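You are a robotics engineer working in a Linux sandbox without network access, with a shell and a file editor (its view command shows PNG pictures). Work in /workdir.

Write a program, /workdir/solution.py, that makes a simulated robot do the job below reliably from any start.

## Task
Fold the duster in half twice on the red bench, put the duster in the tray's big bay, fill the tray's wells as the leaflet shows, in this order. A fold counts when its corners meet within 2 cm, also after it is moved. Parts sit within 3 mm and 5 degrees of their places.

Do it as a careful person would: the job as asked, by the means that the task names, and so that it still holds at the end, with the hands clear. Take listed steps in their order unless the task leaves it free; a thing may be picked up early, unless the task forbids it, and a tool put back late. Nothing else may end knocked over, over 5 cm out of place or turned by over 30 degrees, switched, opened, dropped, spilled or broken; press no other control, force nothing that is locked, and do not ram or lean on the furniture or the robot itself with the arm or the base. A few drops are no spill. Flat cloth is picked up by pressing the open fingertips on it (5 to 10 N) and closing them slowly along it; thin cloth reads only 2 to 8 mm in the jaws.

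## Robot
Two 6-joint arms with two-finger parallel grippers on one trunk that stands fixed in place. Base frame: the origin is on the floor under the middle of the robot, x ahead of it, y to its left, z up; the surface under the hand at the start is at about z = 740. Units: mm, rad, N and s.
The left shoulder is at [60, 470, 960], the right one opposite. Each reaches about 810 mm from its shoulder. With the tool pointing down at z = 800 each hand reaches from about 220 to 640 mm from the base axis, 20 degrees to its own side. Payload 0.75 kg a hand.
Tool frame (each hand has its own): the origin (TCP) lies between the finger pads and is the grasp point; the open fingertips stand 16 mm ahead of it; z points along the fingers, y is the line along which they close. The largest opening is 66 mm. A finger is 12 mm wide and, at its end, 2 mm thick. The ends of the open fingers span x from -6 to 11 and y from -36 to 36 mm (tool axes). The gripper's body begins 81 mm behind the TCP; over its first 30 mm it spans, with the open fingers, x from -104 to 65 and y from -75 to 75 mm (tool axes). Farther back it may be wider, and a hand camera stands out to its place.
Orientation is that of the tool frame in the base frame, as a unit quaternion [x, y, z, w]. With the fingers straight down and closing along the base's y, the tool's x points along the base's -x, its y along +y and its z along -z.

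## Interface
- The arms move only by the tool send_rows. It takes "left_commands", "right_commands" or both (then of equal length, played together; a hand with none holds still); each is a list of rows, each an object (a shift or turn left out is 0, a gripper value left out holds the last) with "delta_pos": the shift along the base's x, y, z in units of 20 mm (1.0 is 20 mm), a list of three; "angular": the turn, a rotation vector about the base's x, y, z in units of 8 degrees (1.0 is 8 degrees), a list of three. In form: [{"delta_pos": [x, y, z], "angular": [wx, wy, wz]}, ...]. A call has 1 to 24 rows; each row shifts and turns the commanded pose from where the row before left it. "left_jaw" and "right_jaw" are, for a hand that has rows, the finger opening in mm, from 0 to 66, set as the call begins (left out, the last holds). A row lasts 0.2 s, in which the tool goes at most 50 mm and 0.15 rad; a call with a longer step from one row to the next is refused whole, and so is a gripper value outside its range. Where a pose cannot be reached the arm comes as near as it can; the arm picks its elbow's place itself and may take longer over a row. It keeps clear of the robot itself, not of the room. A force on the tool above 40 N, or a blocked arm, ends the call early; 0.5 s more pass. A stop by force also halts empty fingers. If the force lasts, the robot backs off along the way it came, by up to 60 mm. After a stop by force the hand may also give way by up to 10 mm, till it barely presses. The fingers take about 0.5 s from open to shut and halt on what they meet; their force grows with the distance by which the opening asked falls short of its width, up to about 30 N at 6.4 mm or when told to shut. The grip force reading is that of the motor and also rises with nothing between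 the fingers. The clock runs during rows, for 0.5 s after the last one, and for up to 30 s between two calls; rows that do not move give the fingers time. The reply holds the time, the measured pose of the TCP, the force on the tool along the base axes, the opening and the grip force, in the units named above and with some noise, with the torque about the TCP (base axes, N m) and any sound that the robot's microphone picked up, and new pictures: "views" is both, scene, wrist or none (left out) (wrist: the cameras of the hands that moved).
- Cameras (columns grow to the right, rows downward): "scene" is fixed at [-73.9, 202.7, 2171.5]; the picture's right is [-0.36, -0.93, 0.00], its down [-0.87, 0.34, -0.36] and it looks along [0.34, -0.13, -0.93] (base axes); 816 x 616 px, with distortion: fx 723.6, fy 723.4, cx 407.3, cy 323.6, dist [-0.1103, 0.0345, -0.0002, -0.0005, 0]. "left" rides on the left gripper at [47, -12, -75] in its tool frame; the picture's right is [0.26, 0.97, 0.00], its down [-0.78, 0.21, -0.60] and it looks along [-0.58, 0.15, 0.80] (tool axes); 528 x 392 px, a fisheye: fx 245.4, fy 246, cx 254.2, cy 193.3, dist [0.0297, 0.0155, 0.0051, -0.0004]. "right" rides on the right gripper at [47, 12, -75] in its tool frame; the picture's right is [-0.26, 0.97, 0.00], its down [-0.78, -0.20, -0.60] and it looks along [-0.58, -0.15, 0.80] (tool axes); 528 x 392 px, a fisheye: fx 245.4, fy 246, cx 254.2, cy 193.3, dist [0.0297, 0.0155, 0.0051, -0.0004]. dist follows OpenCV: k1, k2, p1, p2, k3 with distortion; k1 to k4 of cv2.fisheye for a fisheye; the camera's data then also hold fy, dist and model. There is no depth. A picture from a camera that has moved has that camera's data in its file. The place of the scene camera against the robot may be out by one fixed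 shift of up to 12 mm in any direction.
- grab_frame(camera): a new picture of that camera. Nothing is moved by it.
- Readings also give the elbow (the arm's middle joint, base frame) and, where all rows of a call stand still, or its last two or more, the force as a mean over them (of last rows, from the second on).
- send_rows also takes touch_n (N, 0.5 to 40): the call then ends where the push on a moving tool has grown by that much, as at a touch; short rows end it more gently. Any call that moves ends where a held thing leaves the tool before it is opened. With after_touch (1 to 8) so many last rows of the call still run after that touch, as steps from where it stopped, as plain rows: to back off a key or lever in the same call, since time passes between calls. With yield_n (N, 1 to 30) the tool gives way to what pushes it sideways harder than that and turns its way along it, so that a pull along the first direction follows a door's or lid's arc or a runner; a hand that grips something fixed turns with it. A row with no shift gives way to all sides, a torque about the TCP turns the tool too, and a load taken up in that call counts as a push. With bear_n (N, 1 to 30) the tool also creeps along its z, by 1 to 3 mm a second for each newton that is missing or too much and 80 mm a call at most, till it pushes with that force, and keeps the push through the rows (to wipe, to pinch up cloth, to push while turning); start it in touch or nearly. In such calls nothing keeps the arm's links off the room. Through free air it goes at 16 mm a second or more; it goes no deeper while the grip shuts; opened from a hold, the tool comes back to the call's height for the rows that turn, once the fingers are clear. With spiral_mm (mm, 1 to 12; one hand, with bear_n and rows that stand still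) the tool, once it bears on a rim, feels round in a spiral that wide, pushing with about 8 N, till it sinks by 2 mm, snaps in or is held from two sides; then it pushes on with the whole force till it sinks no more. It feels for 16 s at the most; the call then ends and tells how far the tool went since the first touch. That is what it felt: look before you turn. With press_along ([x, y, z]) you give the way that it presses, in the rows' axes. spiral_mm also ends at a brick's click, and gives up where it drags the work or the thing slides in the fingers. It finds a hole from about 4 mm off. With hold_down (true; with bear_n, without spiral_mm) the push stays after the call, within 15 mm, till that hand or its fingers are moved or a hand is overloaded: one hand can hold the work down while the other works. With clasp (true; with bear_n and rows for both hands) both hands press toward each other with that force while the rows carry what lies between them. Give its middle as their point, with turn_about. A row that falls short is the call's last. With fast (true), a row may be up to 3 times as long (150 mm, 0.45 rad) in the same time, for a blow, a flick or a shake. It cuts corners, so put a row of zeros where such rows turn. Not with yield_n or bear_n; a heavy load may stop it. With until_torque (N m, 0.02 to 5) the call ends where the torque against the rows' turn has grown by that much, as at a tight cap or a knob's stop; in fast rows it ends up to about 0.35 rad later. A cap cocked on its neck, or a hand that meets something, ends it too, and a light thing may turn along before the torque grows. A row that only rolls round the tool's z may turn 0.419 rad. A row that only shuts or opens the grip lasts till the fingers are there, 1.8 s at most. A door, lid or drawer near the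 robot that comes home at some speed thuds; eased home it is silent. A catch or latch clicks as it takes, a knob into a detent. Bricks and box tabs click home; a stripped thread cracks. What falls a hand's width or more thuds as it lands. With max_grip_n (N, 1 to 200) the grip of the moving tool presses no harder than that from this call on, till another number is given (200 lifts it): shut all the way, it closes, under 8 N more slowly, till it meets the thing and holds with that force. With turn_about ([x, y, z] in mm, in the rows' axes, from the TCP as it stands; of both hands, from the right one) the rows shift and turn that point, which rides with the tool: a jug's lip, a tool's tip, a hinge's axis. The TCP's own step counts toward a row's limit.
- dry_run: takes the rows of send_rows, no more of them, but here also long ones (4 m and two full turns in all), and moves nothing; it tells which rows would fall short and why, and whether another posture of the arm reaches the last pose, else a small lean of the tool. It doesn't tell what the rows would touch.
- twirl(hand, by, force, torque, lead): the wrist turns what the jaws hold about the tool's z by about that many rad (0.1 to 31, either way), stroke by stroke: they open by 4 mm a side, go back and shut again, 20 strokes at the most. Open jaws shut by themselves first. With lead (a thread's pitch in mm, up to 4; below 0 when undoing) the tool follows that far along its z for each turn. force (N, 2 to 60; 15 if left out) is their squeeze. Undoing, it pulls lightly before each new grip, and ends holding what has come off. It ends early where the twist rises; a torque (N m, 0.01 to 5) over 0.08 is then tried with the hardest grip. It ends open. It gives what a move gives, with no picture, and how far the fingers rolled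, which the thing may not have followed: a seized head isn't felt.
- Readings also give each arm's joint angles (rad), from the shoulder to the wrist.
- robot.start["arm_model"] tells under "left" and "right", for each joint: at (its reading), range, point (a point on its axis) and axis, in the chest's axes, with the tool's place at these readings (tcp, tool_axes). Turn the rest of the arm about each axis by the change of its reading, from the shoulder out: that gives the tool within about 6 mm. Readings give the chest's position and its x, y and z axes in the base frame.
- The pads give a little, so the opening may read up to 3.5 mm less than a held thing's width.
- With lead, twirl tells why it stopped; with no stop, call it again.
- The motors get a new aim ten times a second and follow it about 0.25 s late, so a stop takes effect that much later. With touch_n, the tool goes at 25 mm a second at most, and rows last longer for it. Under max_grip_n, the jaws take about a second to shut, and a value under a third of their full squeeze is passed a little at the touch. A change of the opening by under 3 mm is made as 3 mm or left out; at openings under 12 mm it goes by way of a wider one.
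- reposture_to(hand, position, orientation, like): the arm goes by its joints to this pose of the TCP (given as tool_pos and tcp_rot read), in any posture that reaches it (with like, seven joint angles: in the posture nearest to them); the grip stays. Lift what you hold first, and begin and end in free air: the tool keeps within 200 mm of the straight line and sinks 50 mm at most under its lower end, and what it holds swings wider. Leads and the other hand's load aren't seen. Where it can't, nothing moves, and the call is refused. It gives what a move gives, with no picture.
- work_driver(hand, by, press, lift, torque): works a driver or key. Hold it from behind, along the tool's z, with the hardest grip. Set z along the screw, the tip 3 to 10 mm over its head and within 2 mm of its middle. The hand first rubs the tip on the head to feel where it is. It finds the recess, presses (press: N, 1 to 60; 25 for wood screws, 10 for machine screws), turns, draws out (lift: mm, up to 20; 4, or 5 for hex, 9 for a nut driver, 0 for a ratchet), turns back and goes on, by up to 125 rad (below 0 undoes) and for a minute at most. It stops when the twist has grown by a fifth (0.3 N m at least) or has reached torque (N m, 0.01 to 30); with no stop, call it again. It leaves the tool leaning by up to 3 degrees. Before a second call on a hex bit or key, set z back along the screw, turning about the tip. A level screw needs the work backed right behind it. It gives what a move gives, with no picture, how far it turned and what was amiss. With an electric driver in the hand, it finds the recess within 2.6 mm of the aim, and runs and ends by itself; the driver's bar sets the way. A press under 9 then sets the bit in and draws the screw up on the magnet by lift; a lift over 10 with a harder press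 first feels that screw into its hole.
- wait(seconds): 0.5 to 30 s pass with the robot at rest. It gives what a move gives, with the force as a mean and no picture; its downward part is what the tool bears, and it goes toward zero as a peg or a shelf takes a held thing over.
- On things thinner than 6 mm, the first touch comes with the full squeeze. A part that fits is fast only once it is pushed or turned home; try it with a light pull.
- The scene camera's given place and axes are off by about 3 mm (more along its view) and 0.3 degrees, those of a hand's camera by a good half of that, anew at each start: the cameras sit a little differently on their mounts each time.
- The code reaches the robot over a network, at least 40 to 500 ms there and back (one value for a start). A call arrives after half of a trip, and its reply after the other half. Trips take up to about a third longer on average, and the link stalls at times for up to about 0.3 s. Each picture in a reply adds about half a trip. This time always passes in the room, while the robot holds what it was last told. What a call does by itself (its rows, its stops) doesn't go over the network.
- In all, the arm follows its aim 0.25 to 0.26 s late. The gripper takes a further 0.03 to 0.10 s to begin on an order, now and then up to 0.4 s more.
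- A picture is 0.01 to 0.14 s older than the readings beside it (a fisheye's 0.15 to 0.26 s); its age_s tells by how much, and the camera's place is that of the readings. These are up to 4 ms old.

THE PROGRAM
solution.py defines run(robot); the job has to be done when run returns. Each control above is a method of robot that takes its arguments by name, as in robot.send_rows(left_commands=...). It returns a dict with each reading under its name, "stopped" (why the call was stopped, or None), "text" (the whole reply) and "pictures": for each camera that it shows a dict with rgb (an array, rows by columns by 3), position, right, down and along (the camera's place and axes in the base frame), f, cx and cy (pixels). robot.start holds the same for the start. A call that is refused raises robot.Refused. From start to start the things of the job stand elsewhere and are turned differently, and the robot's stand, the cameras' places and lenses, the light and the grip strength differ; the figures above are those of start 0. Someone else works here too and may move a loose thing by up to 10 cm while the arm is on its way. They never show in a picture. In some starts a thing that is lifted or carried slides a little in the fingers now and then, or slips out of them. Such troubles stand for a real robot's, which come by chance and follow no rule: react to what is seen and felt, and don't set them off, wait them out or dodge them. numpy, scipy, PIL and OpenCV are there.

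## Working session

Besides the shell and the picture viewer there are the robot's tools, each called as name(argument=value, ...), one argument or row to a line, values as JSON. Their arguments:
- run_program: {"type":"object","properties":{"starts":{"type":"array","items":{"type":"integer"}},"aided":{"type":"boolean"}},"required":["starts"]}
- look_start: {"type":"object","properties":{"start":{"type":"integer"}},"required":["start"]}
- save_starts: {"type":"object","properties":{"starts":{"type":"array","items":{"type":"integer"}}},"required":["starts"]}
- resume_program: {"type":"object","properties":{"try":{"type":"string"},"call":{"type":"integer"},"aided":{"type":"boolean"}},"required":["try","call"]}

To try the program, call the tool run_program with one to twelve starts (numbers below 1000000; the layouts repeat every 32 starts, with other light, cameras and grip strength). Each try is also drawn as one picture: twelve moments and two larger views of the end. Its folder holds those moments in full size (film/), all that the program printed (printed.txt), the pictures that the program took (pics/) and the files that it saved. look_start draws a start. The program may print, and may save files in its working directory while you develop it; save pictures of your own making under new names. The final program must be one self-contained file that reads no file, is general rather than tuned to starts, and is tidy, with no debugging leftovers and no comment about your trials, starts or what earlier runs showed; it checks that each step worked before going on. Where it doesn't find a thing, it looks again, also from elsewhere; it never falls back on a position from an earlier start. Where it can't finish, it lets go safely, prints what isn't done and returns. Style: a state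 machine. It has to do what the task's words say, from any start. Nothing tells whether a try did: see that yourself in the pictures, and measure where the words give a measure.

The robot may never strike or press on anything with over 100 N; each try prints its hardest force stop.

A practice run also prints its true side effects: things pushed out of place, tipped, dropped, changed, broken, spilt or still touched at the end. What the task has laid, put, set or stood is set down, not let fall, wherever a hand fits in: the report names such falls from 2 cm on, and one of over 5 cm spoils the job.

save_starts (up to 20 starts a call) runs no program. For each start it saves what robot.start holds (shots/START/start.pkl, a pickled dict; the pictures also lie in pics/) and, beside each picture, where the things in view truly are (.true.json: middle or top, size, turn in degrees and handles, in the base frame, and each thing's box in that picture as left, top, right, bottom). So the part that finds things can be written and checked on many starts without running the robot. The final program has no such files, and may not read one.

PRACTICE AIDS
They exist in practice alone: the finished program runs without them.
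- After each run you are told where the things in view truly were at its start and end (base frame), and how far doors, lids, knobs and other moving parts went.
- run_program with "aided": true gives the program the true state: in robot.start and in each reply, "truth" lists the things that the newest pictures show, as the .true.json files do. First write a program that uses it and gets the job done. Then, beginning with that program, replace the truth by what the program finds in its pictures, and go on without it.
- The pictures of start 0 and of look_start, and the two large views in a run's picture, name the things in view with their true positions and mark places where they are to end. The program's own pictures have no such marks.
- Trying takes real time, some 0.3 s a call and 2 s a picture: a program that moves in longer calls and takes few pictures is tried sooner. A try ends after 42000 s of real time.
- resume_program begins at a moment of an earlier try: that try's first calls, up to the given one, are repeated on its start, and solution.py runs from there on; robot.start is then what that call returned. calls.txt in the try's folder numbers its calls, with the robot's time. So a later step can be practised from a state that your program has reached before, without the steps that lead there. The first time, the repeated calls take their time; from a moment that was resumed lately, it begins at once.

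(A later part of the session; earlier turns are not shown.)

```bash
cd /workdir/dev; ls; ls src; wc -l src/*; cat build.sh; cat src/00_head.py src/10_geom.py
```

```text
a1.py
a2.py
build.sh
cal.py
cl.py
common.py
devtail.py
exp1.py
exp2.py
exp3.py
exp4.py
exp5.py
exp6.py
exp7.py
fing.py
fit.py
fit2.py
fit3.py
g.npy
h1.py
j1.py
kin.py
lib.py
m1.py
mkcal.py
p1.py
p2.py
p3.py
poses.pkl
sol.py
src
t1.py
t2.py
v1.py
v2.py
00_head.py
10_geom.py
20_arm.py
25_mask.py
27_room.py
30_world.py
35_survey.py
40_cloth.py
45_fold.py
50_shapes.py
55_parts.py
   45 src/00_head.py
  143 src/10_geom.py
  254 src/20_arm.py
   57 src/25_mask.py
   88 src/27_room.py
  240 src/30_world.py
   86 src/35_survey.py
  128 src/40_cloth.py
  309 src/45_fold.py
  268 src/50_shapes.py
  266 src/55_parts.py
 1884 total
#!/bin/bash
# build.sh [experiment.py]  -> dev build ; build.sh final -> clean build
cd /workdir/dev
python3 - "$@" <<'P'
import sys,glob,re
src='\n\n'.join(open(f).read().rstrip('\n')+'\n' for f in sorted(glob.glob('src/*.py')))
open('sol.py','w').write(src+'\ndef dbg(*a):\n    if VERBOSE: print(*a)\nVERBOSE=False\ndef keep(*a): pass\n')
if sys.argv[1:]==['final']:
    src=''.join(l for l in src.splitlines(True) if not re.match(r'\s*(dbg|keep)\(',l))
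    open('../solution.py','w').write(src)
elif sys.argv[1:]:
    open('../solution.py','w').write(src+open('devtail.py').read()+''.join(open(f).read() for f in sys.argv[1:])+'\nrun=_wrap(run)\n')
P
"""Pack the wood care kit: spread and fold the duster, stow it, then fill the tray's wells.

Lengths are in mm and angles in rad. Places are given in the base frame; each arm is
calibrated against the bench and the tray, so that its true pose is known.
"""
import copy
import itertools
from dataclasses import dataclass, field

import cv2
import numpy as np
from scipy import ndimage
from scipy.optimize import least_squares
from scipy.spatial.transform import Rotation

BENCH_Z = 740.0
BENCH_SIZE = (700.0, 1300.0)
TRAY_SIZE = (356.0, 232.0)
TRAY_RIM_Z = BENCH_Z + 32
TRAY_PLATE_Z = BENCH_Z + 24
TRAY_FLOOR_Z = BENCH_Z + 8
BIG_BAY = (63.0, 0.0, 214.0, 216.0)     # middle and size in the tray's frame
WELL_BAY = (-111.0, 0.0, 118.0, 216.0)

# The leaflet's plan in the order of its steps: middle and size of each part's well.
WELLS = {
    "beeswax tin": (-80.0, 0.0, 50.0),
    "soap bottle": (-80.0, -68.0, 38.0),
    "oil bottle": (-80.0, 68.0, 38.0),
    "cork rubber": (-145.0, -66.0, 32.0, 48.0),
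    "cream filler stick": (-145.0, -6.0, 20.0, 20.0),
    "red filler stick": (-145.0, 37.0, 20.0, 20.0),
    "black filler stick": (-145.0, 80.0, 20.0, 20.0),
}

HANDS = ("left", "right")
OPEN = 66.0
TIP = 16.0
UP = np.array([0.0, 0.0, 1.0])
DOWN = np.diag([-1.0, 1.0, -1.0])
DEG = np.pi / 180


class Trouble(Exception):
    """A step could not be carried out."""
# ---------------------------------------------------------------- geometry

def rot_z(a):
    c, s = np.cos(a), np.sin(a)
    return np.array([[c, -s, 0], [s, c, 0], [0, 0, 1]])


def rot_y(a):
    c, s = np.cos(a), np.sin(a)
    return np.array([[c, 0, s], [0, 1, 0], [-s, 0, c]])


def turn(vector):
    return cv2.Rodrigues(np.array(vector, float))[0]


def turn_of(matrix):
    return Rotation.from_matrix(matrix).as_rotvec()


def norm(v):
    return np.linalg.norm(v, axis=-1)


def unit(v):
    v = np.asarray(v, float)
    return v / np.maximum(norm(v), 1e-9)[..., None]


def wrap(angle, period=2 * np.pi):
    return (angle + period / 2) % period - period / 2


def heading(v):
    return np.arctan2(v[1], v[0])


def along(angle):
    return np.array([np.cos(angle), np.sin(angle), 0.0])


def at_height(p, z):
    return np.array([p[0], p[1], z], float)


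def attitude(yaw, tilt=(0.0, 0.0, 0.0)):
    """Tool axes: pointing down, the camera facing along yaw, then tipped by a level turn."""
    return turn(tilt) @ rot_z(yaw) @ DOWN


def leaning(direction, angle):
    """The level turn that swings downward fingers toward a heading."""
    return along(direction - np.pi / 2) * angle


def tilt_of(axes):
    z = axes[:, 2]
    return leaning(heading(z), np.arccos(np.clip(-z[2], -1, 1)))


def yaw_of(axes):
    return heading(-(turn(-tilt_of(axes)) @ axes)[:, 0])


def to_world(place, points):
    """Points of a level frame at place = (x, y, yaw) in the base frame."""
    return np.asarray(points, float) @ rot_z(place[2]).T + at_height(place, 0)


def to_local(place, points):
    return (np.asarray(points, float) - at_height(place, 0)) @ rot_z(place[2])


def segment_distance(points, a, b):
    share = np.clip((points - a) @ (b - a) / max((b - a) @ (b - a), 1e-9), 0, 1)
    return norm(points - a - np.multiply.outer(share, b - a))


class View:
    """A picture with its camera's place and lens."""

    def __init__(self, picture):
        self.rgb = np.ascontiguousarray(picture["rgb"])
        self.position = np.array(picture["position"], float)
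        u, _, v = np.linalg.svd(np.array([picture[k] for k in ("right", "down", "along")]).T)
        self.axes = u @ v
        self.focal = np.array([picture["f"], picture.get("fy", picture["f"])], float)
        self.centre = np.array([picture["cx"], picture["cy"]], float)
        self.dist = np.array(picture.get("dist", np.zeros(5)), float)
        self.fisheye = picture.get("model") == "fisheye"
        self.clear = np.ones(self.rgb.shape[:2], np.uint8)
        self.maps = {}
        self.reading = None
        self.tool = None

    def placed(self, position, axes):
        other = copy.copy(self)
        other.position, other.axes = position, axes
        return other

    def nudged(self, change):
        return self.placed(self.position + change[:3], turn(change[3:] * DEG) @ self.axes)

    def project(self, points):
        q = (np.asarray(points, float) - self.position) @ self.axes
        if self.fisheye:
            r = np.hypot(q[..., 0], q[..., 1]) + 1e-9
            t = np.arctan2(r, q[..., 2])
            scale = t * np.polyval([*self.dist[::-1], 1], np.minimum(t * t, 3)) / r
            return q[..., :2] * scale[..., None] * self.focal + self.centre
        depth = np.maximum(q[..., 2], 1)
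        x, y = q[..., 0] / depth, q[..., 1] / depth
        k1, k2, p1, p2, k3 = self.dist
        r2 = np.minimum(x * x + y * y, 1.5)
        gain = 1 + r2 * (k1 + r2 * (k2 + r2 * k3)) + np.clip(2 * (p1 * y + p2 * x), -.1, .1)
        return np.stack([x * gain + p2 * r2, y * gain + p1 * r2], -1) * self.focal + self.centre

    def rays(self, pixels):
        pixels = np.asarray(pixels, float)
        lens = np.array([[self.focal[0], 0, self.centre[0]],
                         [0, self.focal[1], self.centre[1]], [0, 0, 1]])
        undistort = cv2.fisheye.undistortPoints if self.fisheye else cv2.undistortPoints
        flat = undistort(pixels.reshape(-1, 1, 2).copy(), lens, self.dist).reshape(-1, 2)
        rays = unit(np.c_[flat, np.ones(len(flat))]) @ self.axes.T
        return rays.reshape(pixels.shape[:-1] + (3,))

    def hit(self, pixels, z):
        rays = self.rays(pixels)
        reach = (z - self.position[2]) / np.minimum(rays[..., 2], -1e-3)
        return self.position + rays * reach[..., None]

    def sample(self, image, points, mode=cv2.INTER_LINEAR):
        return sample(image, self.project(points), mode)

    def sees(self, points):
        return self.sample(self.clear, points, cv2.INTER_NEAREST) > 0


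def sample(image, pixels, mode=cv2.INTER_LINEAR):
    """Values of an image at an array of pixels; zero outside it."""
    grid = np.clip(pixels, -99, 9999).astype(np.float32)
    values = cv2.remap(image, grid.reshape(-1, grid.shape[-2], 2), None, mode)
    return values.reshape(grid.shape[:-1] + image.shape[2:])
```

```bash
cd /workdir/dev; cat src/20_arm.py src/25_mask.py src/27_room.py
```

```text
# ---------------------------------------------------------------- arms

UPPER_ARM = np.array([60.0, 0.0, 300.0])
FOREARM = 300.0
HAND_LENGTH = 199.7
JOINT_FRICTION = np.array([2.2, 14.0, 6.5, 1.0, 3.0, 3.0]) * 1e-3   # as lag behind the aim


class Arm:
    """Kinematics of one arm, its readings, and the error between read and true poses.

    The error holds six joint offsets, a shift and turn of the shoulder, and a shift and
    turn of the camera on its mount (mm and degrees).
    """

    def __init__(self, name, start):
        model = start["arm_model"][name]
        self.name = name
        self.side = 1 if name == "left" else -1
        self.shoulder = np.round(start["chest position"]) + model["point"][1]
        self.signs = np.array([-self.side, 1, 1, -self.side, 1, -self.side])
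        self.low, self.high = np.delete(model["range"], 2, axis=0).T
        self.error = np.zeros(18)
        self.lag = np.zeros(6)
        self.read(start)
        self.resync()
        view = View(start["pictures"][name])
        p, axes = self.read_pose
        self.mount = (view.position - p) @ axes, axes.T @ view.axes

    def read(self, reply):
        self.read_pose = (np.array(reply[self.name + "_tool_pos"], float),
                          Rotation.from_quat(reply[self.name + "_tcp_rot"]).as_matrix())
        self.joints = np.delete(reply[self.name + "_joint angles"], 2) * self.signs
        self.gap = reply[self.name + "_finger_gap"]
        self.force = np.array(reply.get(self.name + "_mean force", reply[self.name + "_ft_force"]))
        self.p, self.axes = self.true_pose(*self.read_pose, self.joints)

    def resync(self):
        """Take the pose that the arm has come to rest in as the one it aims at."""
        self.p, self.axes = self.true_pose(*self.read_pose, self.joints)
        self.aim = self.p, self.axes
        self.aim_joints = self.solve(*self.read_pose)
        self.command = self.offset(*self.read_pose, self.aim_joints,
                                   self.sag(self.aim_joints) + self.lag)

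    def chain(self, q):
        """Elbow, wrist, TCP and the axes of the forearm's end and of the tool."""
        axes = rot_z(q[0]) @ rot_y(q[1])
        elbow = self.shoulder + axes @ UPPER_ARM
        fore = axes @ rot_y(q[2]) @ rot_z(q[3])
        wrist = elbow + fore[:, 2] * FOREARM
        tool = fore @ rot_y(q[4]) @ rot_z(q[5])
        return elbow, wrist, wrist + tool[:, 2] * HAND_LENGTH, fore, tool

    def solve(self, p, axes):
        """Joint angles for a read pose; the elbow is straight where it is too far."""
        wrist = p - axes[:, 2] * HAND_LENGTH - self.shoulder
        upper, crook = norm(UPPER_ARM), np.arctan2(UPPER_ARM[0], UPPER_ARM[2])
        cosine = (wrist @ wrist - upper ** 2 - FOREARM ** 2) / (2 * upper * FOREARM)
        bend = np.arccos(np.clip(cosine, -1, 1))
        lift = (np.arctan2(norm(wrist[:2]), wrist[2])
                - np.arctan2(FOREARM * np.sin(bend), upper + FOREARM * np.cos(bend)))
        rest = (rot_z(heading(wrist)) @ rot_y(lift + bend)).T @ axes
        return np.array([heading(wrist), lift - crook, bend + crook, heading(rest[:, 2]),
                         np.arccos(np.clip(rest[2, 2], -1, 1)), np.arctan2(rest[2, 1], -rest[2, 0])])

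    def slack(self, p, axes):
        """The least angle by which a true pose keeps the joints off their ends, and the
        elbow and the wrist from standing straight."""
        q = self.as_read(p, axes)[2]
        return min(*(q - self.low - 0.05), *(self.high - q - 0.05), (q[2] - 0.42) / 2,
                   q[4] - 0.2, 1.45 - abs(q[3]))

    def reaches(self, p, axes):
        return self.slack(p, axes) > 0.02

    def offset(self, p, axes, q, change):
        before, after = self.chain(q), self.chain(q + change)
        return p + after[2] - before[2], after[4] @ before[4].T @ axes

    def sag(self, q):
        """How far the joints' aims must lead for the arm to hang at q."""
        elbow, wrist, _, fore, tool = self.chain(q)
        out, hand = along(q[0]), tool[:, 2] * 100
        moment = np.cross(hand, -UP) @ fore
        return -1e-6 * np.array([
            0, out @ (12 * (elbow - self.shoulder) + 49 * (wrist + hand - self.shoulder)),
            13 * out @ (wrist + hand - elbow), 50 * moment[2], 86 * moment[1], 0])

    def true_pose(self, p, axes, q, error=None):
        error = self.error if error is None else error
        p, axes = self.offset(p, axes, q, error[:6] * DEG)
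        base = turn(error[9:12] * DEG)
        return self.shoulder + error[6:9] + base @ (p - self.shoulder), base @ axes

    def as_read(self, p, axes):
        """The readings (place, axes, joints) at which the tool truly has this pose."""
        read_p, read_axes = p, axes
        for _ in range(3):
            got_p, got_axes = self.true_pose(read_p, read_axes, self.solve(read_p, read_axes))
            read_p, read_axes = read_p + p - got_p, read_axes @ got_axes.T @ axes
        read_axes = turn(turn_of(read_axes))
        return read_p, read_axes, self.solve(read_p, read_axes)

    def locate(self, view, error=None):
        """The view of this hand's camera from where it truly was."""
        error = self.error if error is None else error
        p, axes = self.true_pose(*view.reading, error)
        view = view.placed(p + axes @ (self.mount[0] + error[12:15]),
                           axes @ turn(error[15:] * DEG) @ self.mount[1])
        view.tool = p, axes
        return view

    def view(self, picture):
        view = View(picture)
        axes = view.axes @ self.mount[1].T
        view.reading = view.position - axes @ self.mount[0], axes, self.joints
        view.clear = finger_free(view.placed(*self.mount), self.gap)
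        return self.locate(view)

    def bearing(self, p):
        return heading(p - self.shoulder)

    def eased(self, p, yaw, tilt=(0.0, 0.0, 0.0), most=60 * DEG, tip=0.0):
        """The pose with the point tip mm ahead of the TCP at p, leaning outward as little as
        it must beyond the given tilt; None where it is out of reach."""
        for lean in np.arange(0, most + 1e-6, 2.5 * DEG):
            axes = attitude(yaw, tilt + leaning(self.bearing(p), lean))
            if self.reaches(p - axes[:, 2] * tip, axes):
                return p - axes[:, 2] * tip, axes
        return None

    def gazing(self, p, target, below=22 * DEG):
        """A pose at p whose camera has the target this far off the fingers' direction."""
        sight = np.asarray(target, float) - p
        slope = np.arctan2(norm(sight[:2]) + 47, 75 - sight[2])
        poses = (self.eased(np.array(p, float), heading(sight),
                            leaning(heading(sight), (slope - below) * share))
                 for share in (1, 0.8, 0.6, 0.4, 0))
        return next(filter(None, poses), None)

    @property
    def rest(self):
        return np.array([270.0, self.side * 490.0, 1010.0]), attitude(0)

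    def spell(self, p, axes):
        """A pose as seven numbers that can be blended without passing the wrist's end."""
        bearing = self.bearing(p)
        return np.r_[p, bearing + wrap(yaw_of(axes) - bearing), tilt_of(axes)]

    def way(self, start, end, count):
        """Poses from start to end: straight, or by the joints where that would flip the wrist."""
        marks = np.linspace(self.spell(*start), self.spell(*end), count + 1)[1:]
        poses = [(mark[:3], attitude(mark[3], mark[4:])) for mark in marks]
        least = min(self.slack(*start), self.slack(*end), 0) - 0.06
        if all(self.slack(*pose) > least for pose in poses[::2]):
            return poses
        dbg("by joints", self.name, start[0], end[0])
        joints = np.linspace(self.as_read(*start)[2], self.as_read(*end)[2], count + 1)[1:]
        return [self.true_pose(*self.chain(q)[2::2], q) for q in joints]

    def row_to(self, p, axes):
        """The row that brings the tool to a true pose, allowing for sag and friction."""
        read_p, read_axes, q = self.as_read(p, axes)
        self.lag = np.clip(self.lag + 12 * (q - self.aim_joints), -JOINT_FRICTION, JOINT_FRICTION)
        command = self.offset(read_p, read_axes, q, self.sag(q) + self.lag)
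        row = np.r_[command[0] - self.command[0], turn_of(command[1] @ self.command[1].T)]
        self.aim, self.aim_joints, self.command = (p, axes), q, command
        return row


class Rig:
    """Moves the arms between true poses and takes pictures."""

    def __init__(self, robot):
        self.robot = robot
        self.left, self.right = (Arm(name, robot.start) for name in HANDS)
        self.arms = self.left, self.right
        self.scene_error = np.zeros(6)
        self.halt = None

    def other(self, arm):
        return self.left if arm is self.right else self.right

    def take(self, reply):
        for arm in self.arms:
            arm.read(reply)
        short = [key for key in reply if "out of reach" in key]
        self.halt = reply["stopped"] or (short[0] if short else None)

    def send(self, rows, jaws=None, **options):
        """Play rows (arm -> array) in as many calls as it takes; False if they were cut short."""
        for arm, gap in (jaws or {}).items():
            options[arm.name + "_jaw"] = float(np.clip(gap, 0, OPEN))
        count = len(next(iter(rows.values())))
        for part in np.array_split(np.arange(count), -(-count // 24)):
            for arm, table in rows.items():
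                options[arm.name + "_commands"] = [
                    {"delta_pos": (row[:3] / 20).tolist(), "angular": (row[3:] / (8 * DEG)).tolist()}
                    for row in np.asarray(table, float)[part]]
            self.take(self.robot.send_rows(**options))
            if self.halt:
                for arm in rows:
                    arm.resync()
                return False
        return True

    def move(self, routes, speed=180.0, jaws=None, free=True, rest=1, **options):
        """Lead arms through their waypoints (arm -> list of true poses), keeping in step.

        After a free move the arm is taken to be where it was aimed, so that the next move
        makes up for what it missed. Without free, a miss stays on as a push.
        """
        rows = {arm: [] for arm in routes}
        for leg in zip(*routes.values()):
            spans = [arm.spell(*pose) - arm.spell(*arm.aim) for arm, pose in zip(routes, leg)]
            count = int(np.ceil(max(max(norm(s[:3]) / (0.2 * speed), norm(s[3:]) / 0.125, 0.5)
                                    for s in spans)))
            for poses in zip(*[arm.way(arm.aim, pose, count) for arm, pose in zip(routes, leg)]):
                row = {arm: arm.row_to(*pose) for arm, pose in zip(routes, poses)}
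                pieces = 1 + int(max(max(norm(r[:3]) / 49, norm(r[3:]) / 0.148) for r in row.values()))
                for arm in routes:
                    rows[arm] += [row[arm] / pieces] * pieces
        done = self.send({arm: table + [np.zeros(6)] * rest for arm, table in rows.items()},
                         jaws, **options)
        if free:
            for arm in routes:
                arm.resync()
        return done

    def settle(self, poses, within=1.5, tries=3):
        """Correct arms in free air (arm -> true pose) till they are there."""
        for _ in range(tries):
            off = {arm: [pose] for arm, pose in poses.items()
                   if norm(arm.p - pose[0]) > within
                   or norm(turn_of(pose[1] @ arm.axes.T)) > within * 0.7 * DEG}
            if not off:
                return
            self.move(off)

    def grip(self, jaws, rows=3, **options):
        return self.send({arm: np.zeros((rows, 6)) for arm in jaws}, jaws, **options)

    def look(self, arm):
        return arm.view(self.robot.grab_frame(camera=arm.name)["pictures"][arm.name])

    def scene_view(self, picture):
        view = View(picture).nudged(self.scene_error)
        view.clear = arm_free(view, {arm: arm.joints for arm in self.arms})
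        return view

    def overview(self):
        return self.scene_view(self.robot.grab_frame(camera="scene")["pictures"]["scene"])
# ---------------------------------------------------------------- what the robot hides

# Two convex pieces of a finger in tool axes, y counted outward from its pad.
FINGER = (
    np.array([(6, 0, 17), (-7, 0, 17), (6, 5, 17), (-7, 5, 17),
              (32, 1, -58), (-22, 1, -58), (16, 24, -25), (-14, 24, -25)], float),
    np.array([(19, 12, -20), (12, 32, -20), (-14, 34, -17), (15, 43, -28), (-16, 43, -28),
              (24, 38, -75), (-24, 38, -75), (36, 0, -75), (-24, 0, -75)], float),
)
BALL = unit([v for v in itertools.product((-1, 0, 1), repeat=3) if any(v)])


def box_corners(*spans):
    return np.array(list(itertools.product(*spans)), float)


GRIPPER = (box_corners((-35, 65), (-78, 78), (-200, -70)),
           box_corners((-135, 0), (-35, 35), (-190, -80)),
           np.r_[box_corners((-25, 36), (-72, 72), (-75, -20)),
                 box_corners((-8, 8), (-38, 38), (17,))])


def paint_hull(mask, view, corners, value=0):
    pixels = view.project(corners)
    if view.fisheye:
        if ((corners - view.position) @ view.axes[:, 2]).min() < -20:
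            return
        pixels = view.project((corners[:, None] + corners[None]).reshape(-1, 3) / 2)
    cv2.fillConvexPoly(mask, cv2.convexHull(np.clip(pixels, -9999, 9999).astype(np.int32)), value)


def finger_free(view, gap):
    """The pixels of a hand's camera (placed in tool axes) that show the room."""
    rows, columns = np.indices(view.clear.shape)
    mask = (np.hypot(columns - view.centre[0], rows - view.centre[1]) < 1.12 * view.focal[0])
    mask = mask.astype(np.uint8)
    for piece, side in itertools.product(FINGER, (1, -1)):
        paint_hull(mask, view, (piece + [0, gap / 2, 0]) * [1, side, 1])
    mask[-28:] = 0
    return cv2.erode(mask, disc(6), borderValue=0)


def arm_free(view, postures):
    """The clear pixels of a view that arms at these joint angles leave uncovered."""
    mask = view.clear.copy()
    for arm, q in postures.items():
        elbow, wrist, tcp, _, axes = arm.chain(q)
        for a, b, radius in ((arm.shoulder - 100 * UP, arm.shoulder, 85),
                             (arm.shoulder, elbow, 75), (elbow, elbow, 105), (elbow, wrist, 58)):
            paint_hull(mask, view, np.r_[a + BALL * radius, b + BALL * radius])
        for piece in GRIPPER:
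            paint_hull(mask, view, tcp + piece @ axes.T)
    return mask


def disc(radius):
    return cv2.getStructuringElement(cv2.MORPH_ELLIPSE, (2 * int(radius) + 1,) * 2)
# ---------------------------------------------------------------- room for the hands

@dataclass
class Block:
    """An upright obstacle: its place (x, y, yaw), its diameter or two sides, and its top."""
    place: tuple
    size: tuple
    top: float

    def distance(self, points):
        return np.maximum(outside_by(to_local(self.place, points), 0, 0, *self.size),
                          np.asarray(points)[..., 2] - self.top)


SHOULDER_BEAM = Block((60, 0, 0), (244, 1200), 865)
TRAVEL_Z = BENCH_Z + 160


def lattice(*spans, step):
    return box_corners(*(np.linspace(a, b, 2 + int((b - a) / step)) for a, b in spans))


# The hand behind the fingers in tool axes: rail, camera, bracket and wrist.
HAND_BOXES = np.array([((-35, 35), (-76, 76), (-110, -68)), ((35, 66), (-30, 30), (-110, -70)),
                       ((-133, -35), (-28, 28), (-145, -85)), ((-38, 38), (-38, 38), (-235, -110))])
HAND_BODY = np.concatenate([lattice(*box, step=28) for box in HAND_BOXES])
FINGER_BODY = np.concatenate([(piece[:, None] + piece[None])[np.triu_indices(len(piece))] / 2
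                              for piece in FINGER])


def hand_points(pose, gap):
    finger = FINGER_BODY + [0, gap / 2, 0]
    return pose[0] + np.r_[HAND_BODY, finger, finger * [1, -1, 1]] @ pose[1].T


def room(pose, gap, blocks):
    """How far the hand keeps from the blocks, and its body from the bench."""
    points = hand_points(pose, gap)
    return min(points[:len(HAND_BODY), 2].min() - BENCH_Z - 5,
               SHOULDER_BEAM.distance(points).min() - 12,
               *(block.distance(points).min() for block in blocks))


def apart(first, second, gap):
    """The distance between two hands."""
    def one_way(pose, other):
        points = (hand_points(other, gap) - pose[0]) @ pose[1]
        return min(norm(points - np.clip(points, *box.T)).min() for box in HAND_BOXES)
    return min(one_way(first, second), one_way(second, first))


def pitched(p, yaw, pitch, tip=0.0):
    """The pose with level jaws, leaning along yaw, whose point tip mm ahead of the TCP is at p."""
    axes = attitude(yaw, leaning(yaw, pitch))
    return np.asarray(p, float) - axes[:, 2] * tip, axes


def shifted(pose, by):
    return pose[0] + by, pose[1]


def best_pose(arm, p, cost, gap, blocks, tip=0.0, margin=8.0, yaws=np.arange(-180, 180, 7.5) * DEG,
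              also=lambda pose: True):
    """The pose with level jaws at p of the least cost(yaw, pitch) that has reach and room."""
    choices = itertools.product(yaws, np.arange(-50, 51, 5) * DEG)
    for price, yaw, pitch in sorted((cost(*choice), *choice) for choice in choices):
        if price == np.inf:
            break
        pose = pitched(p, yaw, pitch, tip)
        wrist = norm(pose[0] - pose[1][:, 2] * HAND_LENGTH - arm.shoulder)
        if wrist < 595 and room(pose, gap, blocks) > margin and arm.reaches(*pose) and also(pose):
            return pose
    return None


def aloft(arm, pose, z=TRAVEL_Z):
    """The pose raised to at least this height, drawn in toward the shoulder if it has to be."""
    p = at_height(pose[0], max(pose[0][2], z))
    for back in range(0, 90, 10):
        if arm.slack(p - along(arm.bearing(p)) * back, pose[1]) > -0.02:
            return p - along(arm.bearing(p)) * back, pose[1]
    return p, pose[1]


def travel(rig, poses, jaws=None, speed=220.0, **options):
    """Take hands to their poses (arm -> pose) over the top of what stands on the bench."""
    return rig.move({arm: [aloft(arm, arm.aim), aloft(arm, pose), pose]
                     for arm, pose in poses.items()}, speed, jaws, rest=2, **options)
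```

```bash
cd /workdir/dev; cat src/30_world.py src/35_survey.py src/40_cloth.py
```

```text
# ---------------------------------------------------------------- colours and edges

def hues(rgb):
    """Log red-to-green and green-to-blue ratios, which shade leaves nearly unchanged."""
    level = np.log(np.asarray(rgb, np.float32) + 2)
    return level[..., 0] - level[..., 1], level[..., 1] - level[..., 2]


def is_bench(rgb):
    red, yellow = hues(rgb)
    return (red > 0.27) & (red < 0.62) & (abs(yellow - 0.03) < 0.17)


def is_wood(rgb):
    red, yellow = hues(rgb)
    return (red > 0.05) & (red < 0.3) & (yellow > 0.18) & (yellow < 0.58)


def balanced(view):
    """The picture in the colours of a standard light, taken from the bench's paint."""
    rgb = view.rgb.astype(np.float32)
    small = cv2.blur(rgb, (3, 3))[::4, ::4]
    paint = small[is_bench(small) & (view.clear[::4, ::4] > 0) & (small[..., 0] > 45)]
    if len(paint) < 150:
        return rgb
    gain = np.array([100, 65, 63.5]) / np.median(paint, axis=0)
    level = gain.mean()
    return rgb * (np.clip(gain / level, 0.9, 1.1) * np.clip(level, 0.7, 1.45)).astype(np.float32)


def line_edge(a, b, normal, count, trim):
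    """Samples of a straight edge: point, direction, and normal toward the brighter side."""
    a, b = np.asarray(a, float), np.asarray(b, float)
    way = unit(b - a)
    points = np.linspace(a + way * trim, b - way * trim, count)
    return np.stack([points, np.tile(way, (count, 1)), np.tile(normal, (count, 1))], 1)


def rectangle_edges(x, y, length, width, z, count, trim, outward=1):
    corners = np.array([(1, -1, 0), (1, 1, 0), (-1, 1, 0), (-1, -1, 0)]) * [length / 2, width / 2, 0]
    return np.concatenate([
        line_edge(corners[i] + [x, y, z], corners[(i + 1) % 4] + [x, y, z],
                  along(i * np.pi / 2) * outward, count, trim) for i in range(4)])


def circle_edges(x, y, diameter, z, count):
    normals = np.array([along(a) for a in np.arange(count) * 2 * np.pi / count])
    return np.stack([normals * diameter / 2 + [x, y, z], np.cross(UP, normals), normals], 1)


BENCH_EDGES = rectangle_edges(0, 0, *BENCH_SIZE, BENCH_Z, 70, 10, outward=-1)
TRAY_OUTER_EDGES = rectangle_edges(0, 0, *TRAY_SIZE, TRAY_RIM_Z, 20, 8, outward=-1)
TRAY_INNER_EDGES = np.concatenate(
    [circle_edges(*well, TRAY_PLATE_Z, 24) if len(well) == 3
     else rectangle_edges(*well, TRAY_PLATE_Z, 5, 3) for well in WELLS.values()]
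    + [rectangle_edges(*bay, TRAY_RIM_Z, 14, 8) for bay in (BIG_BAY, WELL_BAY)])


def snap(view, image, edges, reach, least):
    """Find, within reach pixels of each edge sample, where the image rises along its normal
    (or, in a colour image, changes).

    Returns which samples were found, and their pixels and image normals.
    """
    start = view.project(edges[:, 0])
    way = unit(view.project(edges[:, 0] + edges[:, 1]) - start)
    normal = np.c_[way[:, 1], -way[:, 0]]
    normal *= np.sign((normal * (view.project(edges[:, 0] + edges[:, 2]) - start)).sum(1))[:, None]
    steps = np.arange(-reach - 1.5, reach + 1.6, 0.5)
    line = start[:, None] + normal[:, None] * steps[:, None]
    profile = sum(sample(image, line + k * way[:, None], cv2.INTER_CUBIC) for k in (-1.2, 0, 1.2)) / 3
    clear = sample(view.clear, line, cv2.INTER_NEAREST)[:, 2:-2]
    rise, steps = profile[:, 4:] - profile[:, :-4], steps[2:-2]
    if image.ndim == 3:
        rise = norm(rise - 0.5 * rise.mean(-1, keepdims=True))
    best = np.argmax((rise * clear * np.exp(-0.5 * (steps / reach) ** 2))[:, 1:-1], 1) + 1
    each = np.arange(len(best))
    before, peak, after = rise[each, best - 1], rise[each, best], rise[each, best + 1]
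    shift = steps[best] + 0.25 * np.clip(
        (before - after) / np.minimum(before - 2 * peak + after, -1e-6), -2, 2)
    found = (clear[each, best] > 0) & (clear[:, len(steps) // 2] > 0) & (peak > least)
    return found, (start + normal * shift[:, None])[found], normal[found]


def improve(blocks, x, mean, spread, scale, steps=1):
    """Robust Gauss-Newton steps. Each block is (indices of x, residuals of these values)."""
    x = np.array(x, float)
    for _ in range(steps):
        matrix, vector = np.diag(1 / spread ** 2), (x - mean) / spread ** 2
        for indices, residuals in blocks:
            now = residuals(x[indices])
            slopes = np.array([(residuals(x[indices] + step) - now) / step.sum()
                               for step in np.diag(spread[indices] * 1e-3)])
            weighted = slopes / (1 + (now / scale) ** 2)
            matrix[np.ix_(indices, indices)] += weighted @ slopes.T
            vector[indices] += weighted @ now
        x -= np.linalg.solve(matrix, vector)
    return x


# ---------------------------------------------------------------- bench, tray and calibration

class Grid:
    """A level raster over the bench; rows run along x and columns along y."""

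    def __init__(self, xs, ys, step):
        self.origin, self.step = np.array([xs[0], ys[0]], float), step
        self.xy = np.stack(np.meshgrid(np.arange(*xs, step), np.arange(*ys, step), indexing="ij"), -1)

    def points(self, z):
        return np.dstack([self.xy, np.full(self.xy.shape[:2], z)])

    def cell(self, points):
        """(column, row) of points, as pixels of an image on this grid."""
        return ((np.asarray(points)[..., :2] - self.origin) / self.step)[..., ::-1]

    def place(self, cells):
        return self.origin + np.asarray(cells, float)[..., ::-1] * self.step


def match_shape(grid, evidence, shape, radius, yaws):
    """The best score and place (x, y, yaw) of a weight pattern shape(local points)."""
    patch = Grid((-radius, radius + 1), (-radius, radius + 1), grid.step).points(0)
    best = -np.inf, None
    for yaw in yaws:
        weights = shape(patch @ rot_z(yaw)).astype(np.float32)
        scores = cv2.filter2D(evidence.astype(np.float32), -1, weights / abs(weights).sum(),
                              borderType=cv2.BORDER_CONSTANT)
        _, score, _, cell = cv2.minMaxLoc(scores)
        if score > best[0]:
            best = score, np.array([*grid.place(cell), yaw])
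    return best


def outside_by(points, x, y, *size):
    """How far points lie outside a circle or a rectangle; negative inside."""
    if len(size) == 1:
        return norm(points[..., :2] - [x, y]) - size[0] / 2
    return (abs(points[..., :2] - [x, y]) - np.array(size) / 2).max(-1)


def colour_evidence(views, points, test):
    """Between 1 where all views show the colour at these points and -1 where none does."""
    seen = [view.sees(points) for view in views]
    votes = sum((2.0 * test(view.sample(cv2.blur(balanced(view), (3, 3)), points)) - 1) * sees
                for view, sees in zip(views, seen))
    return votes / np.maximum(np.sum(seen, axis=0), 1)


def find_bench(views):
    def shape(p):
        out = outside_by(p, 0, 0, *BENCH_SIZE)
        return np.where(out < 0, 0.1 + 0.9 * (out > -60), -1.0 * (out < 60))

    grid = Grid((0, 1300), (-1100, 1100), 10)
    evidence = colour_evidence(views, grid.points(BENCH_Z), is_bench)
    score, place = match_shape(grid, evidence, shape, 800, np.arange(-30, 31, 1.5) * DEG)
    return place if score > 0.25 else None


def find_tray(views):
    def shape(p):
        out = outside_by(p, 0, 0, *TRAY_SIZE)
        return np.where(out < 0, 0.3 + 0.7 * (out > -24), -1.0 * (out < 24))

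    def well_brightness(place):
        wells = to_world(place, [(x, y, TRAY_PLATE_Z) for x, y, *_ in WELLS.values()])
        seen = [view.sample(balanced(view)[..., 0], wells)[view.sees(wells)] for view in views]
        return np.mean(np.r_[np.concatenate(seen), 100])

    grid = Grid((150, 1100), (-900, 900), 4)
    evidence = colour_evidence(views, grid.points(TRAY_PLATE_Z - 6), is_wood)
    score, place = match_shape(grid, evidence, shape, 244, np.arange(-90, 90, 2) * DEG)
    if score < 0.45:
        return None
    return min(place, place + [0, 0, np.pi], key=well_brightness)


def edge_images(view):
    """Images in which the bench's paint, the tray's wood and plain light stand out."""
    rgb = cv2.GaussianBlur(balanced(view), (0, 0), 0.7)
    light = rgb ** 1.7 / 43
    return light[..., 0] - light[..., 1], light[..., 1] - 0.48 * light[..., 0], light.mean(2)


def landmark_residuals(view, images, bench, tray, reach):
    """Match the bench's and tray's edges; gives residuals(view, bench, tray) in pixels."""
    def behind(edges, place):
        return ((to_local(place, view.position) - edges[:, 0]) * edges[:, 2]).sum(1) > 3

    def match(edges, place, image, least):
        world = edges @ rot_z(place[2]).T
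        world[:, 0, :2] += place[:2]
        found, pixels, normals = snap(view, image, world, reach, least)
        return edges[found, 0], pixels, normals

    outline = TRAY_OUTER_EDGES.copy()
    outline[~behind(outline, tray), 0, 2] = BENCH_Z
    groups = [match(BENCH_EDGES[behind(BENCH_EDGES, bench)], bench, images[0], 3),
              match(outline if reach > 4 else outline[behind(outline, tray)], tray, images[1], 4)]
    if reach <= 6:
        groups.append(match(TRAY_INNER_EDGES, tray, images[2], 6))
    on_bench, on_tray = groups[0][0], np.concatenate([g[0] for g in groups[1:]])
    pixels, normals = (np.concatenate([g[k] for g in groups]) for k in (1, 2))

    def residuals(view, bench, tray):
        points = np.r_[to_world(bench, on_bench), to_world(tray, on_tray)]
        return ((view.project(points) - pixels) * normals).sum(1)
    return residuals


ARM_SPREAD = np.r_[[1.0, 1.0, 1.0, 3.0, 2.0, 3.0], [3.0] * 3, [0.3] * 3, [2.0] * 3, [0.2] * 3]


def calibrate(rig, scene, hand_views, bench, tray):
    """Fit both arms' errors, the scene camera and the two places to all pictures at once.

    Returns the bench's and tray's places and each picture's typical miss in pixels.
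    """
    x = np.r_[bench, tray, np.zeros(42)]
    mean = x.copy()
    spread = np.r_[[30, 30, 0.1] * 2, [8.0] * 3, [0.4] * 3, ARM_SPREAD, ARM_SPREAD]
    shots = [(np.r_[:12], scene.nudged, edge_images(scene))]
    for arm, view in hand_views:
        first = 12 + 18 * rig.arms.index(arm)
        shots.append((np.r_[:6, first:first + 18],
                      lambda error, arm=arm, view=view: arm.locate(view, error), edge_images(view)))
    for reach in (36, 30, 22, 14, 9, 6, 4, 3, 2):
        blocks = []
        for indices, placed, images in shots:
            misses = landmark_residuals(placed(x[indices][6:]), images, x[:3], x[3:6],
                                        reach if len(indices) > 12 else min(reach, 10))
            blocks.append((indices, lambda v, misses=misses, placed=placed:
                           misses(placed(v[6:]), v[:3], v[3:6])))
        x = improve(blocks, x, mean, spread / max(1, reach / 6), max(0.5, reach / 5), steps=2)
    rig.scene_error = rig.scene_error + x[6:12]
    for arm, error in zip(rig.arms, (x[12:30], x[30:])):
        arm.error = error
        arm.resync()
    return x[:3], x[3:6], np.array([np.median(np.r_[abs(f(x[i])), 0]) for i, f in blocks])
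class Site:
    """Where the bench, the tray and the parts are."""

    def __init__(self, bench, tray):
        self.bench, self.tray = bench, tray
        self.parts = {}

    def on_bench(self, x, y, z=BENCH_Z):
        return to_world(self.bench, (x, y, z))

    def on_tray(self, x, y, z=TRAY_PLATE_Z):
        return to_world(self.tray, (x, y, z))

    @property
    def front(self):
        """The x of the bench's near edge."""
        return self.on_bench(-BENCH_SIZE[0] / 2, -self.bench[1])[0]

    @property
    def lane(self):
        """The y of the strip beside the tray in which the duster is worked on."""
        edge = to_world(self.tray, TRAY_OUTER_EDGES[:, 0])[:, 1].max()
        return float(np.clip(edge + DUSTER / 2 + 55, -20, 100))

    def floor(self, p):
        """The height of the surface under a place."""
        p = to_local(self.tray, p)
        if outside_by(p, *BIG_BAY) < 0:
            return TRAY_FLOOR_Z
        return TRAY_PLATE_Z if outside_by(p, 0, 0, *TRAY_SIZE) < 0 else BENCH_Z

    def fixtures(self):
        """The tray, and the space behind it, where the leaflet slopes back."""
        return [Block(self.tray, TRAY_SIZE, TRAY_RIM_Z)] + [
            Block((*self.on_tray(420 + back, 0)[:2], self.tray[2]), (400, 660), BENCH_Z + top)
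            for back, top in ((0, 100), (25, 190), (50, 285))]

    def blocks(self, but=None):
        return self.fixtures() + [part.block() for name, part in self.parts.items() if name != but]


def take_views(rig, poses):
    poses = {arm: [pose] for arm, pose in poses.items() if pose is not None}
    if poses:
        rig.move(poses, speed=220, rest=2)
    return [(arm, rig.look(arm)) for arm in poses]


def calibration_tour(rig, site):
    """Pairs of poses, spread over where the hands will work, that face the landmarks."""
    wells, bay = site.on_tray(-110, 0), site.on_tray(30, 0)
    near_left, far_left = site.on_bench(-300, 600), site.on_bench(300, 600)
    middle = site.on_bench(-330, 0)
    left = [((-250, 130, 930), wells), ((-120, 200, 1010), wells), ((-240, 420, 920), near_left),
            ((-80, 480, 920), near_left), ((60, 440, 930), far_left), ((-40, 260, 900), middle),
            ((-290, 300, 900), middle), ((-300, 560, 900), far_left), ((0, 300, 900), far_left)]
    right = [((-150, -110, 880), wells), ((-40, -100, 880), wells), ((-170, 0, 840), wells),
             ((-130, 90, 850), wells), ((-160, 230, 890), wells), ((-30, 250, 900), wells),
             ((20, 60, 870), wells), ((-190, 60, 960), bay), ((-140, 340, 920), bay)]
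    for (a, a_target), (b, b_target) in zip(left, right):
        yield {rig.left: rig.left.gazing(site.on_bench(*a), a_target),
               rig.right: rig.right.gazing(site.on_tray(*b), b_target)}


def survey(rig):
    """Find the bench and the tray and calibrate the arms against them."""
    views = []
    for rounds in ([(370, 270, -45), (340, 440, 20)], [(440, 230, 0), (300, 350, -80)]):
        for x, y, yaw in rounds:
            views += take_views(rig, {arm: arm.eased(np.array([x, arm.side * y, 1040.0]),
                                                     arm.side * yaw * DEG) for arm in rig.arms})
        views += take_views(rig, {arm: arm.rest for arm in rig.arms})
        scene = rig.overview()
        seen = [scene, scene] + [view for _, view in views]
        site = Site(find_bench(seen), find_tray(seen))
        dbg("coarse", site.bench, site.tray)
        if site.bench is None or site.tray is None:
            continue
        for poses in calibration_tour(rig, site):
            views += take_views(rig, poses)
        site.bench, site.tray, misses = calibrate(rig, scene, views, site.bench, site.tray)
        dbg("fine", site.bench, site.tray, misses * 10, rig.scene_error, rig.left.error, rig.right.error)
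        keep("calib", site.bench, site.tray, rig.scene_error, rig.left.error, rig.right.error)
        if np.percentile(misses, 75) < 0.6:
            return site, [arm.locate(view) for arm, view in views]
    raise Trouble("the bench and the tray were not found")
# ---------------------------------------------------------------- seeing the duster

DUSTER = 300.0
CLOTH_Z = BENCH_Z + 2
CLOTH_GRID = Grid((170, 860), (-560, 400), 1.5)


def is_cloth(rgb):
    red, yellow = hues(rgb)
    return (yellow > 0.58) & (red > 0.02) & (red < 0.32)


def largest_patch(mask):
    count, labels, stats, _ = cv2.connectedComponentsWithStats(mask.astype(np.uint8))
    return labels == 1 + np.argmax(stats[1:, cv2.CC_STAT_AREA]) if count > 1 else mask > 0


def cloth_pixels(view):
    """Where a picture shows the duster, and where the bare bench."""
    rgb = cv2.GaussianBlur(balanced(view), (0, 0), 0.8)
    sure = cv2.morphologyEx(is_cloth(rgb).astype(np.uint8), cv2.MORPH_OPEN, disc(1))
    fringe = (cv2.dilate(sure, disc(1)) > 0) & (hues(rgb)[1] > 0.45)
    return fringe.astype(np.uint8), is_bench(rgb).astype(np.uint8)


@dataclass
class Corner:
    point: np.ndarray
    angle: float
    sides: np.ndarray       # the two directions in which the outline leaves it
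    index: int

    @property
    def inward(self):
        return unit(self.sides.sum(0))


class Outline:
    """The duster's outline on the bench, carved out of several views."""

    def __init__(self, views, site, z=CLOTH_Z):
        points = CLOTH_GRID.points(z)
        seen, cloth, bench = np.zeros((3,) + points.shape[:2])
        for view in views:
            layers = np.dstack([view.clear, *cloth_pixels(view)]) * view.clear[..., None]
            layers = view.sample(layers.astype(np.float32), points) > 0.5
            seen, cloth, bench = seen + layers[..., 0], cloth + layers[..., 1], bench + layers[..., 2]
        self.bare = (bench > 0).astype(np.uint8)
        mask = ((2 * cloth >= np.maximum(seen, 1)) & (bench == 0)
                & (outside_by(to_local(site.tray, points), *WELL_BAY) > 0)).astype(np.uint8)
        self.mask = ndimage.binary_fill_holes(
            largest_patch(cv2.morphologyEx(mask, cv2.MORPH_CLOSE, disc(2)))).astype(np.uint8)
        self.area = self.mask.sum() * CLOTH_GRID.step ** 2
        if self.area < 1000:
            raise Trouble("the duster is not in view")
        cells = cv2.findContours(self.mask, cv2.RETR_EXTERNAL, cv2.CHAIN_APPROX_NONE)[0][0][:, 0]
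        loop = ndimage.gaussian_filter1d(CLOTH_GRID.place(cells), 1.0, axis=0, mode="wrap")
        run = np.r_[0, np.cumsum(norm(np.diff(loop, axis=0)))]
        marks = np.arange(run[-1])
        self.points = np.c_[np.interp(marks, run, loop[:, 0]), np.interp(marks, run, loop[:, 1]),
                            np.full(len(marks), z)]
        self.middle = points[self.mask > 0].mean(0)

    def covers(self, points):
        return sample(self.mask, CLOTH_GRID.cell(np.atleast_2d(points)), cv2.INTER_NEAREST) > 0

    def stretch(self, start, end):
        return self.points[np.arange(start, end) % len(self.points)]

    def corners(self, widest=135 * DEG):
        """The convex corners, with their sides fitted as straight lines."""
        ahead, behind = (unit(np.roll(self.points, k, 0) - self.points) for k in (-18, 18))
        angles = np.arccos(np.clip((ahead * behind).sum(1), -1, 1))
        angles[~self.covers(self.points + unit(ahead + behind) * 6)] = np.pi
        found = []
        for i in np.flatnonzero((angles == ndimage.minimum_filter1d(angles, 31, mode="wrap"))
                                & (angles < widest)):
            runs = self.stretch(i + 5, i + 32), self.stretch(i - 31, i - 4)[::-1]
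            sides = unit([run[14:].mean(0) - run[:13].mean(0) for run in runs])
            angle = np.arccos(np.clip(sides[0] @ sides[1], -1, 1))
            found.append(Corner(self.points[i] - unit(sides.sum(0)) * 2.5, angle, sides, i))
        return found

    def is_free(self, corner):
        """Whether the bare bench shows round a corner, so that no shadow of the robot cuts it."""
        around = corner.point + 10 * np.array([-corner.inward, *-corner.sides])
        return sample(self.bare, CLOTH_GRID.cell(around), cv2.INTER_NEAREST).sum() >= 2

    def corner_near(self, point, inward, within):
        """The free corner that faces this way and lies nearest to a point, or None."""
        corners = [corner for corner in self.corners() if self.is_free(corner)
                   and corner.inward @ inward > 0.6 and norm((corner.point - point)[:2]) < within]
        return min(corners, key=lambda corner: norm(corner.point - point), default=None)

    def sides(self, length, slack):
        """Pairs of square corners with a straight edge of about this length between them, each
        as (fault, left, right) for someone who looks across that edge onto the duster."""
        found = []
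        for left, right in itertools.permutations(self.corners(), 2):
            way = unit(left.point - right.point)
            across = np.cross(way, UP)
            edge = np.linspace(left.point, right.point, 12)[1:-1]
            skews = [np.arccos(np.clip(corner.inward @ unit(across + way * sign), -1, 1))
                     for corner, sign in ((left, -1), (right, 1))]
            fault = max(abs(norm(left.point - right.point) - length) / slack, max(skews) / (28 * DEG),
                        *(abs(corner.angle - 85 * DEG) / (30 * DEG) for corner in (left, right)))
            if (fault < 1 and self.covers(edge + across * 30).all()
                    and self.covers(edge - across * 25).sum() < 2):
                found.append((fault, left, right))
        return sorted(found, key=lambda side: side[0])

    def box(self):
        """The short and the long side of the smallest rectangle round it."""
        return sorted(cv2.minAreaRect(np.float32(self.points[:, :2]))[1])


def see_duster(rig, site, target=None, z=CLOTH_Z):
    """Look at the duster with both hands, then from above with the arms out of the way."""
    target = np.array([site.front + 190, site.lane, z]) if target is None else target
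    travel(rig, {arm: arm.gazing((min(target[0], 430), site.lane + arm.side * 210, 1080), target,
                                 below=14 * DEG) for arm in rig.arms},
           jaws=dict.fromkeys(rig.arms, OPEN))
    views = [rig.look(arm) for arm in rig.arms]
    travel(rig, {arm: arm.rest for arm in rig.arms})
    outline = Outline(views + [rig.overview()], site, z)
    dbg("see", outline.area / DUSTER ** 2, np.array(outline.box()), [(*k.point[:2].astype(int).tolist(), round(k.angle / DEG)) for k in outline.corners()])
    keep("outline", outline)
    return outline
```

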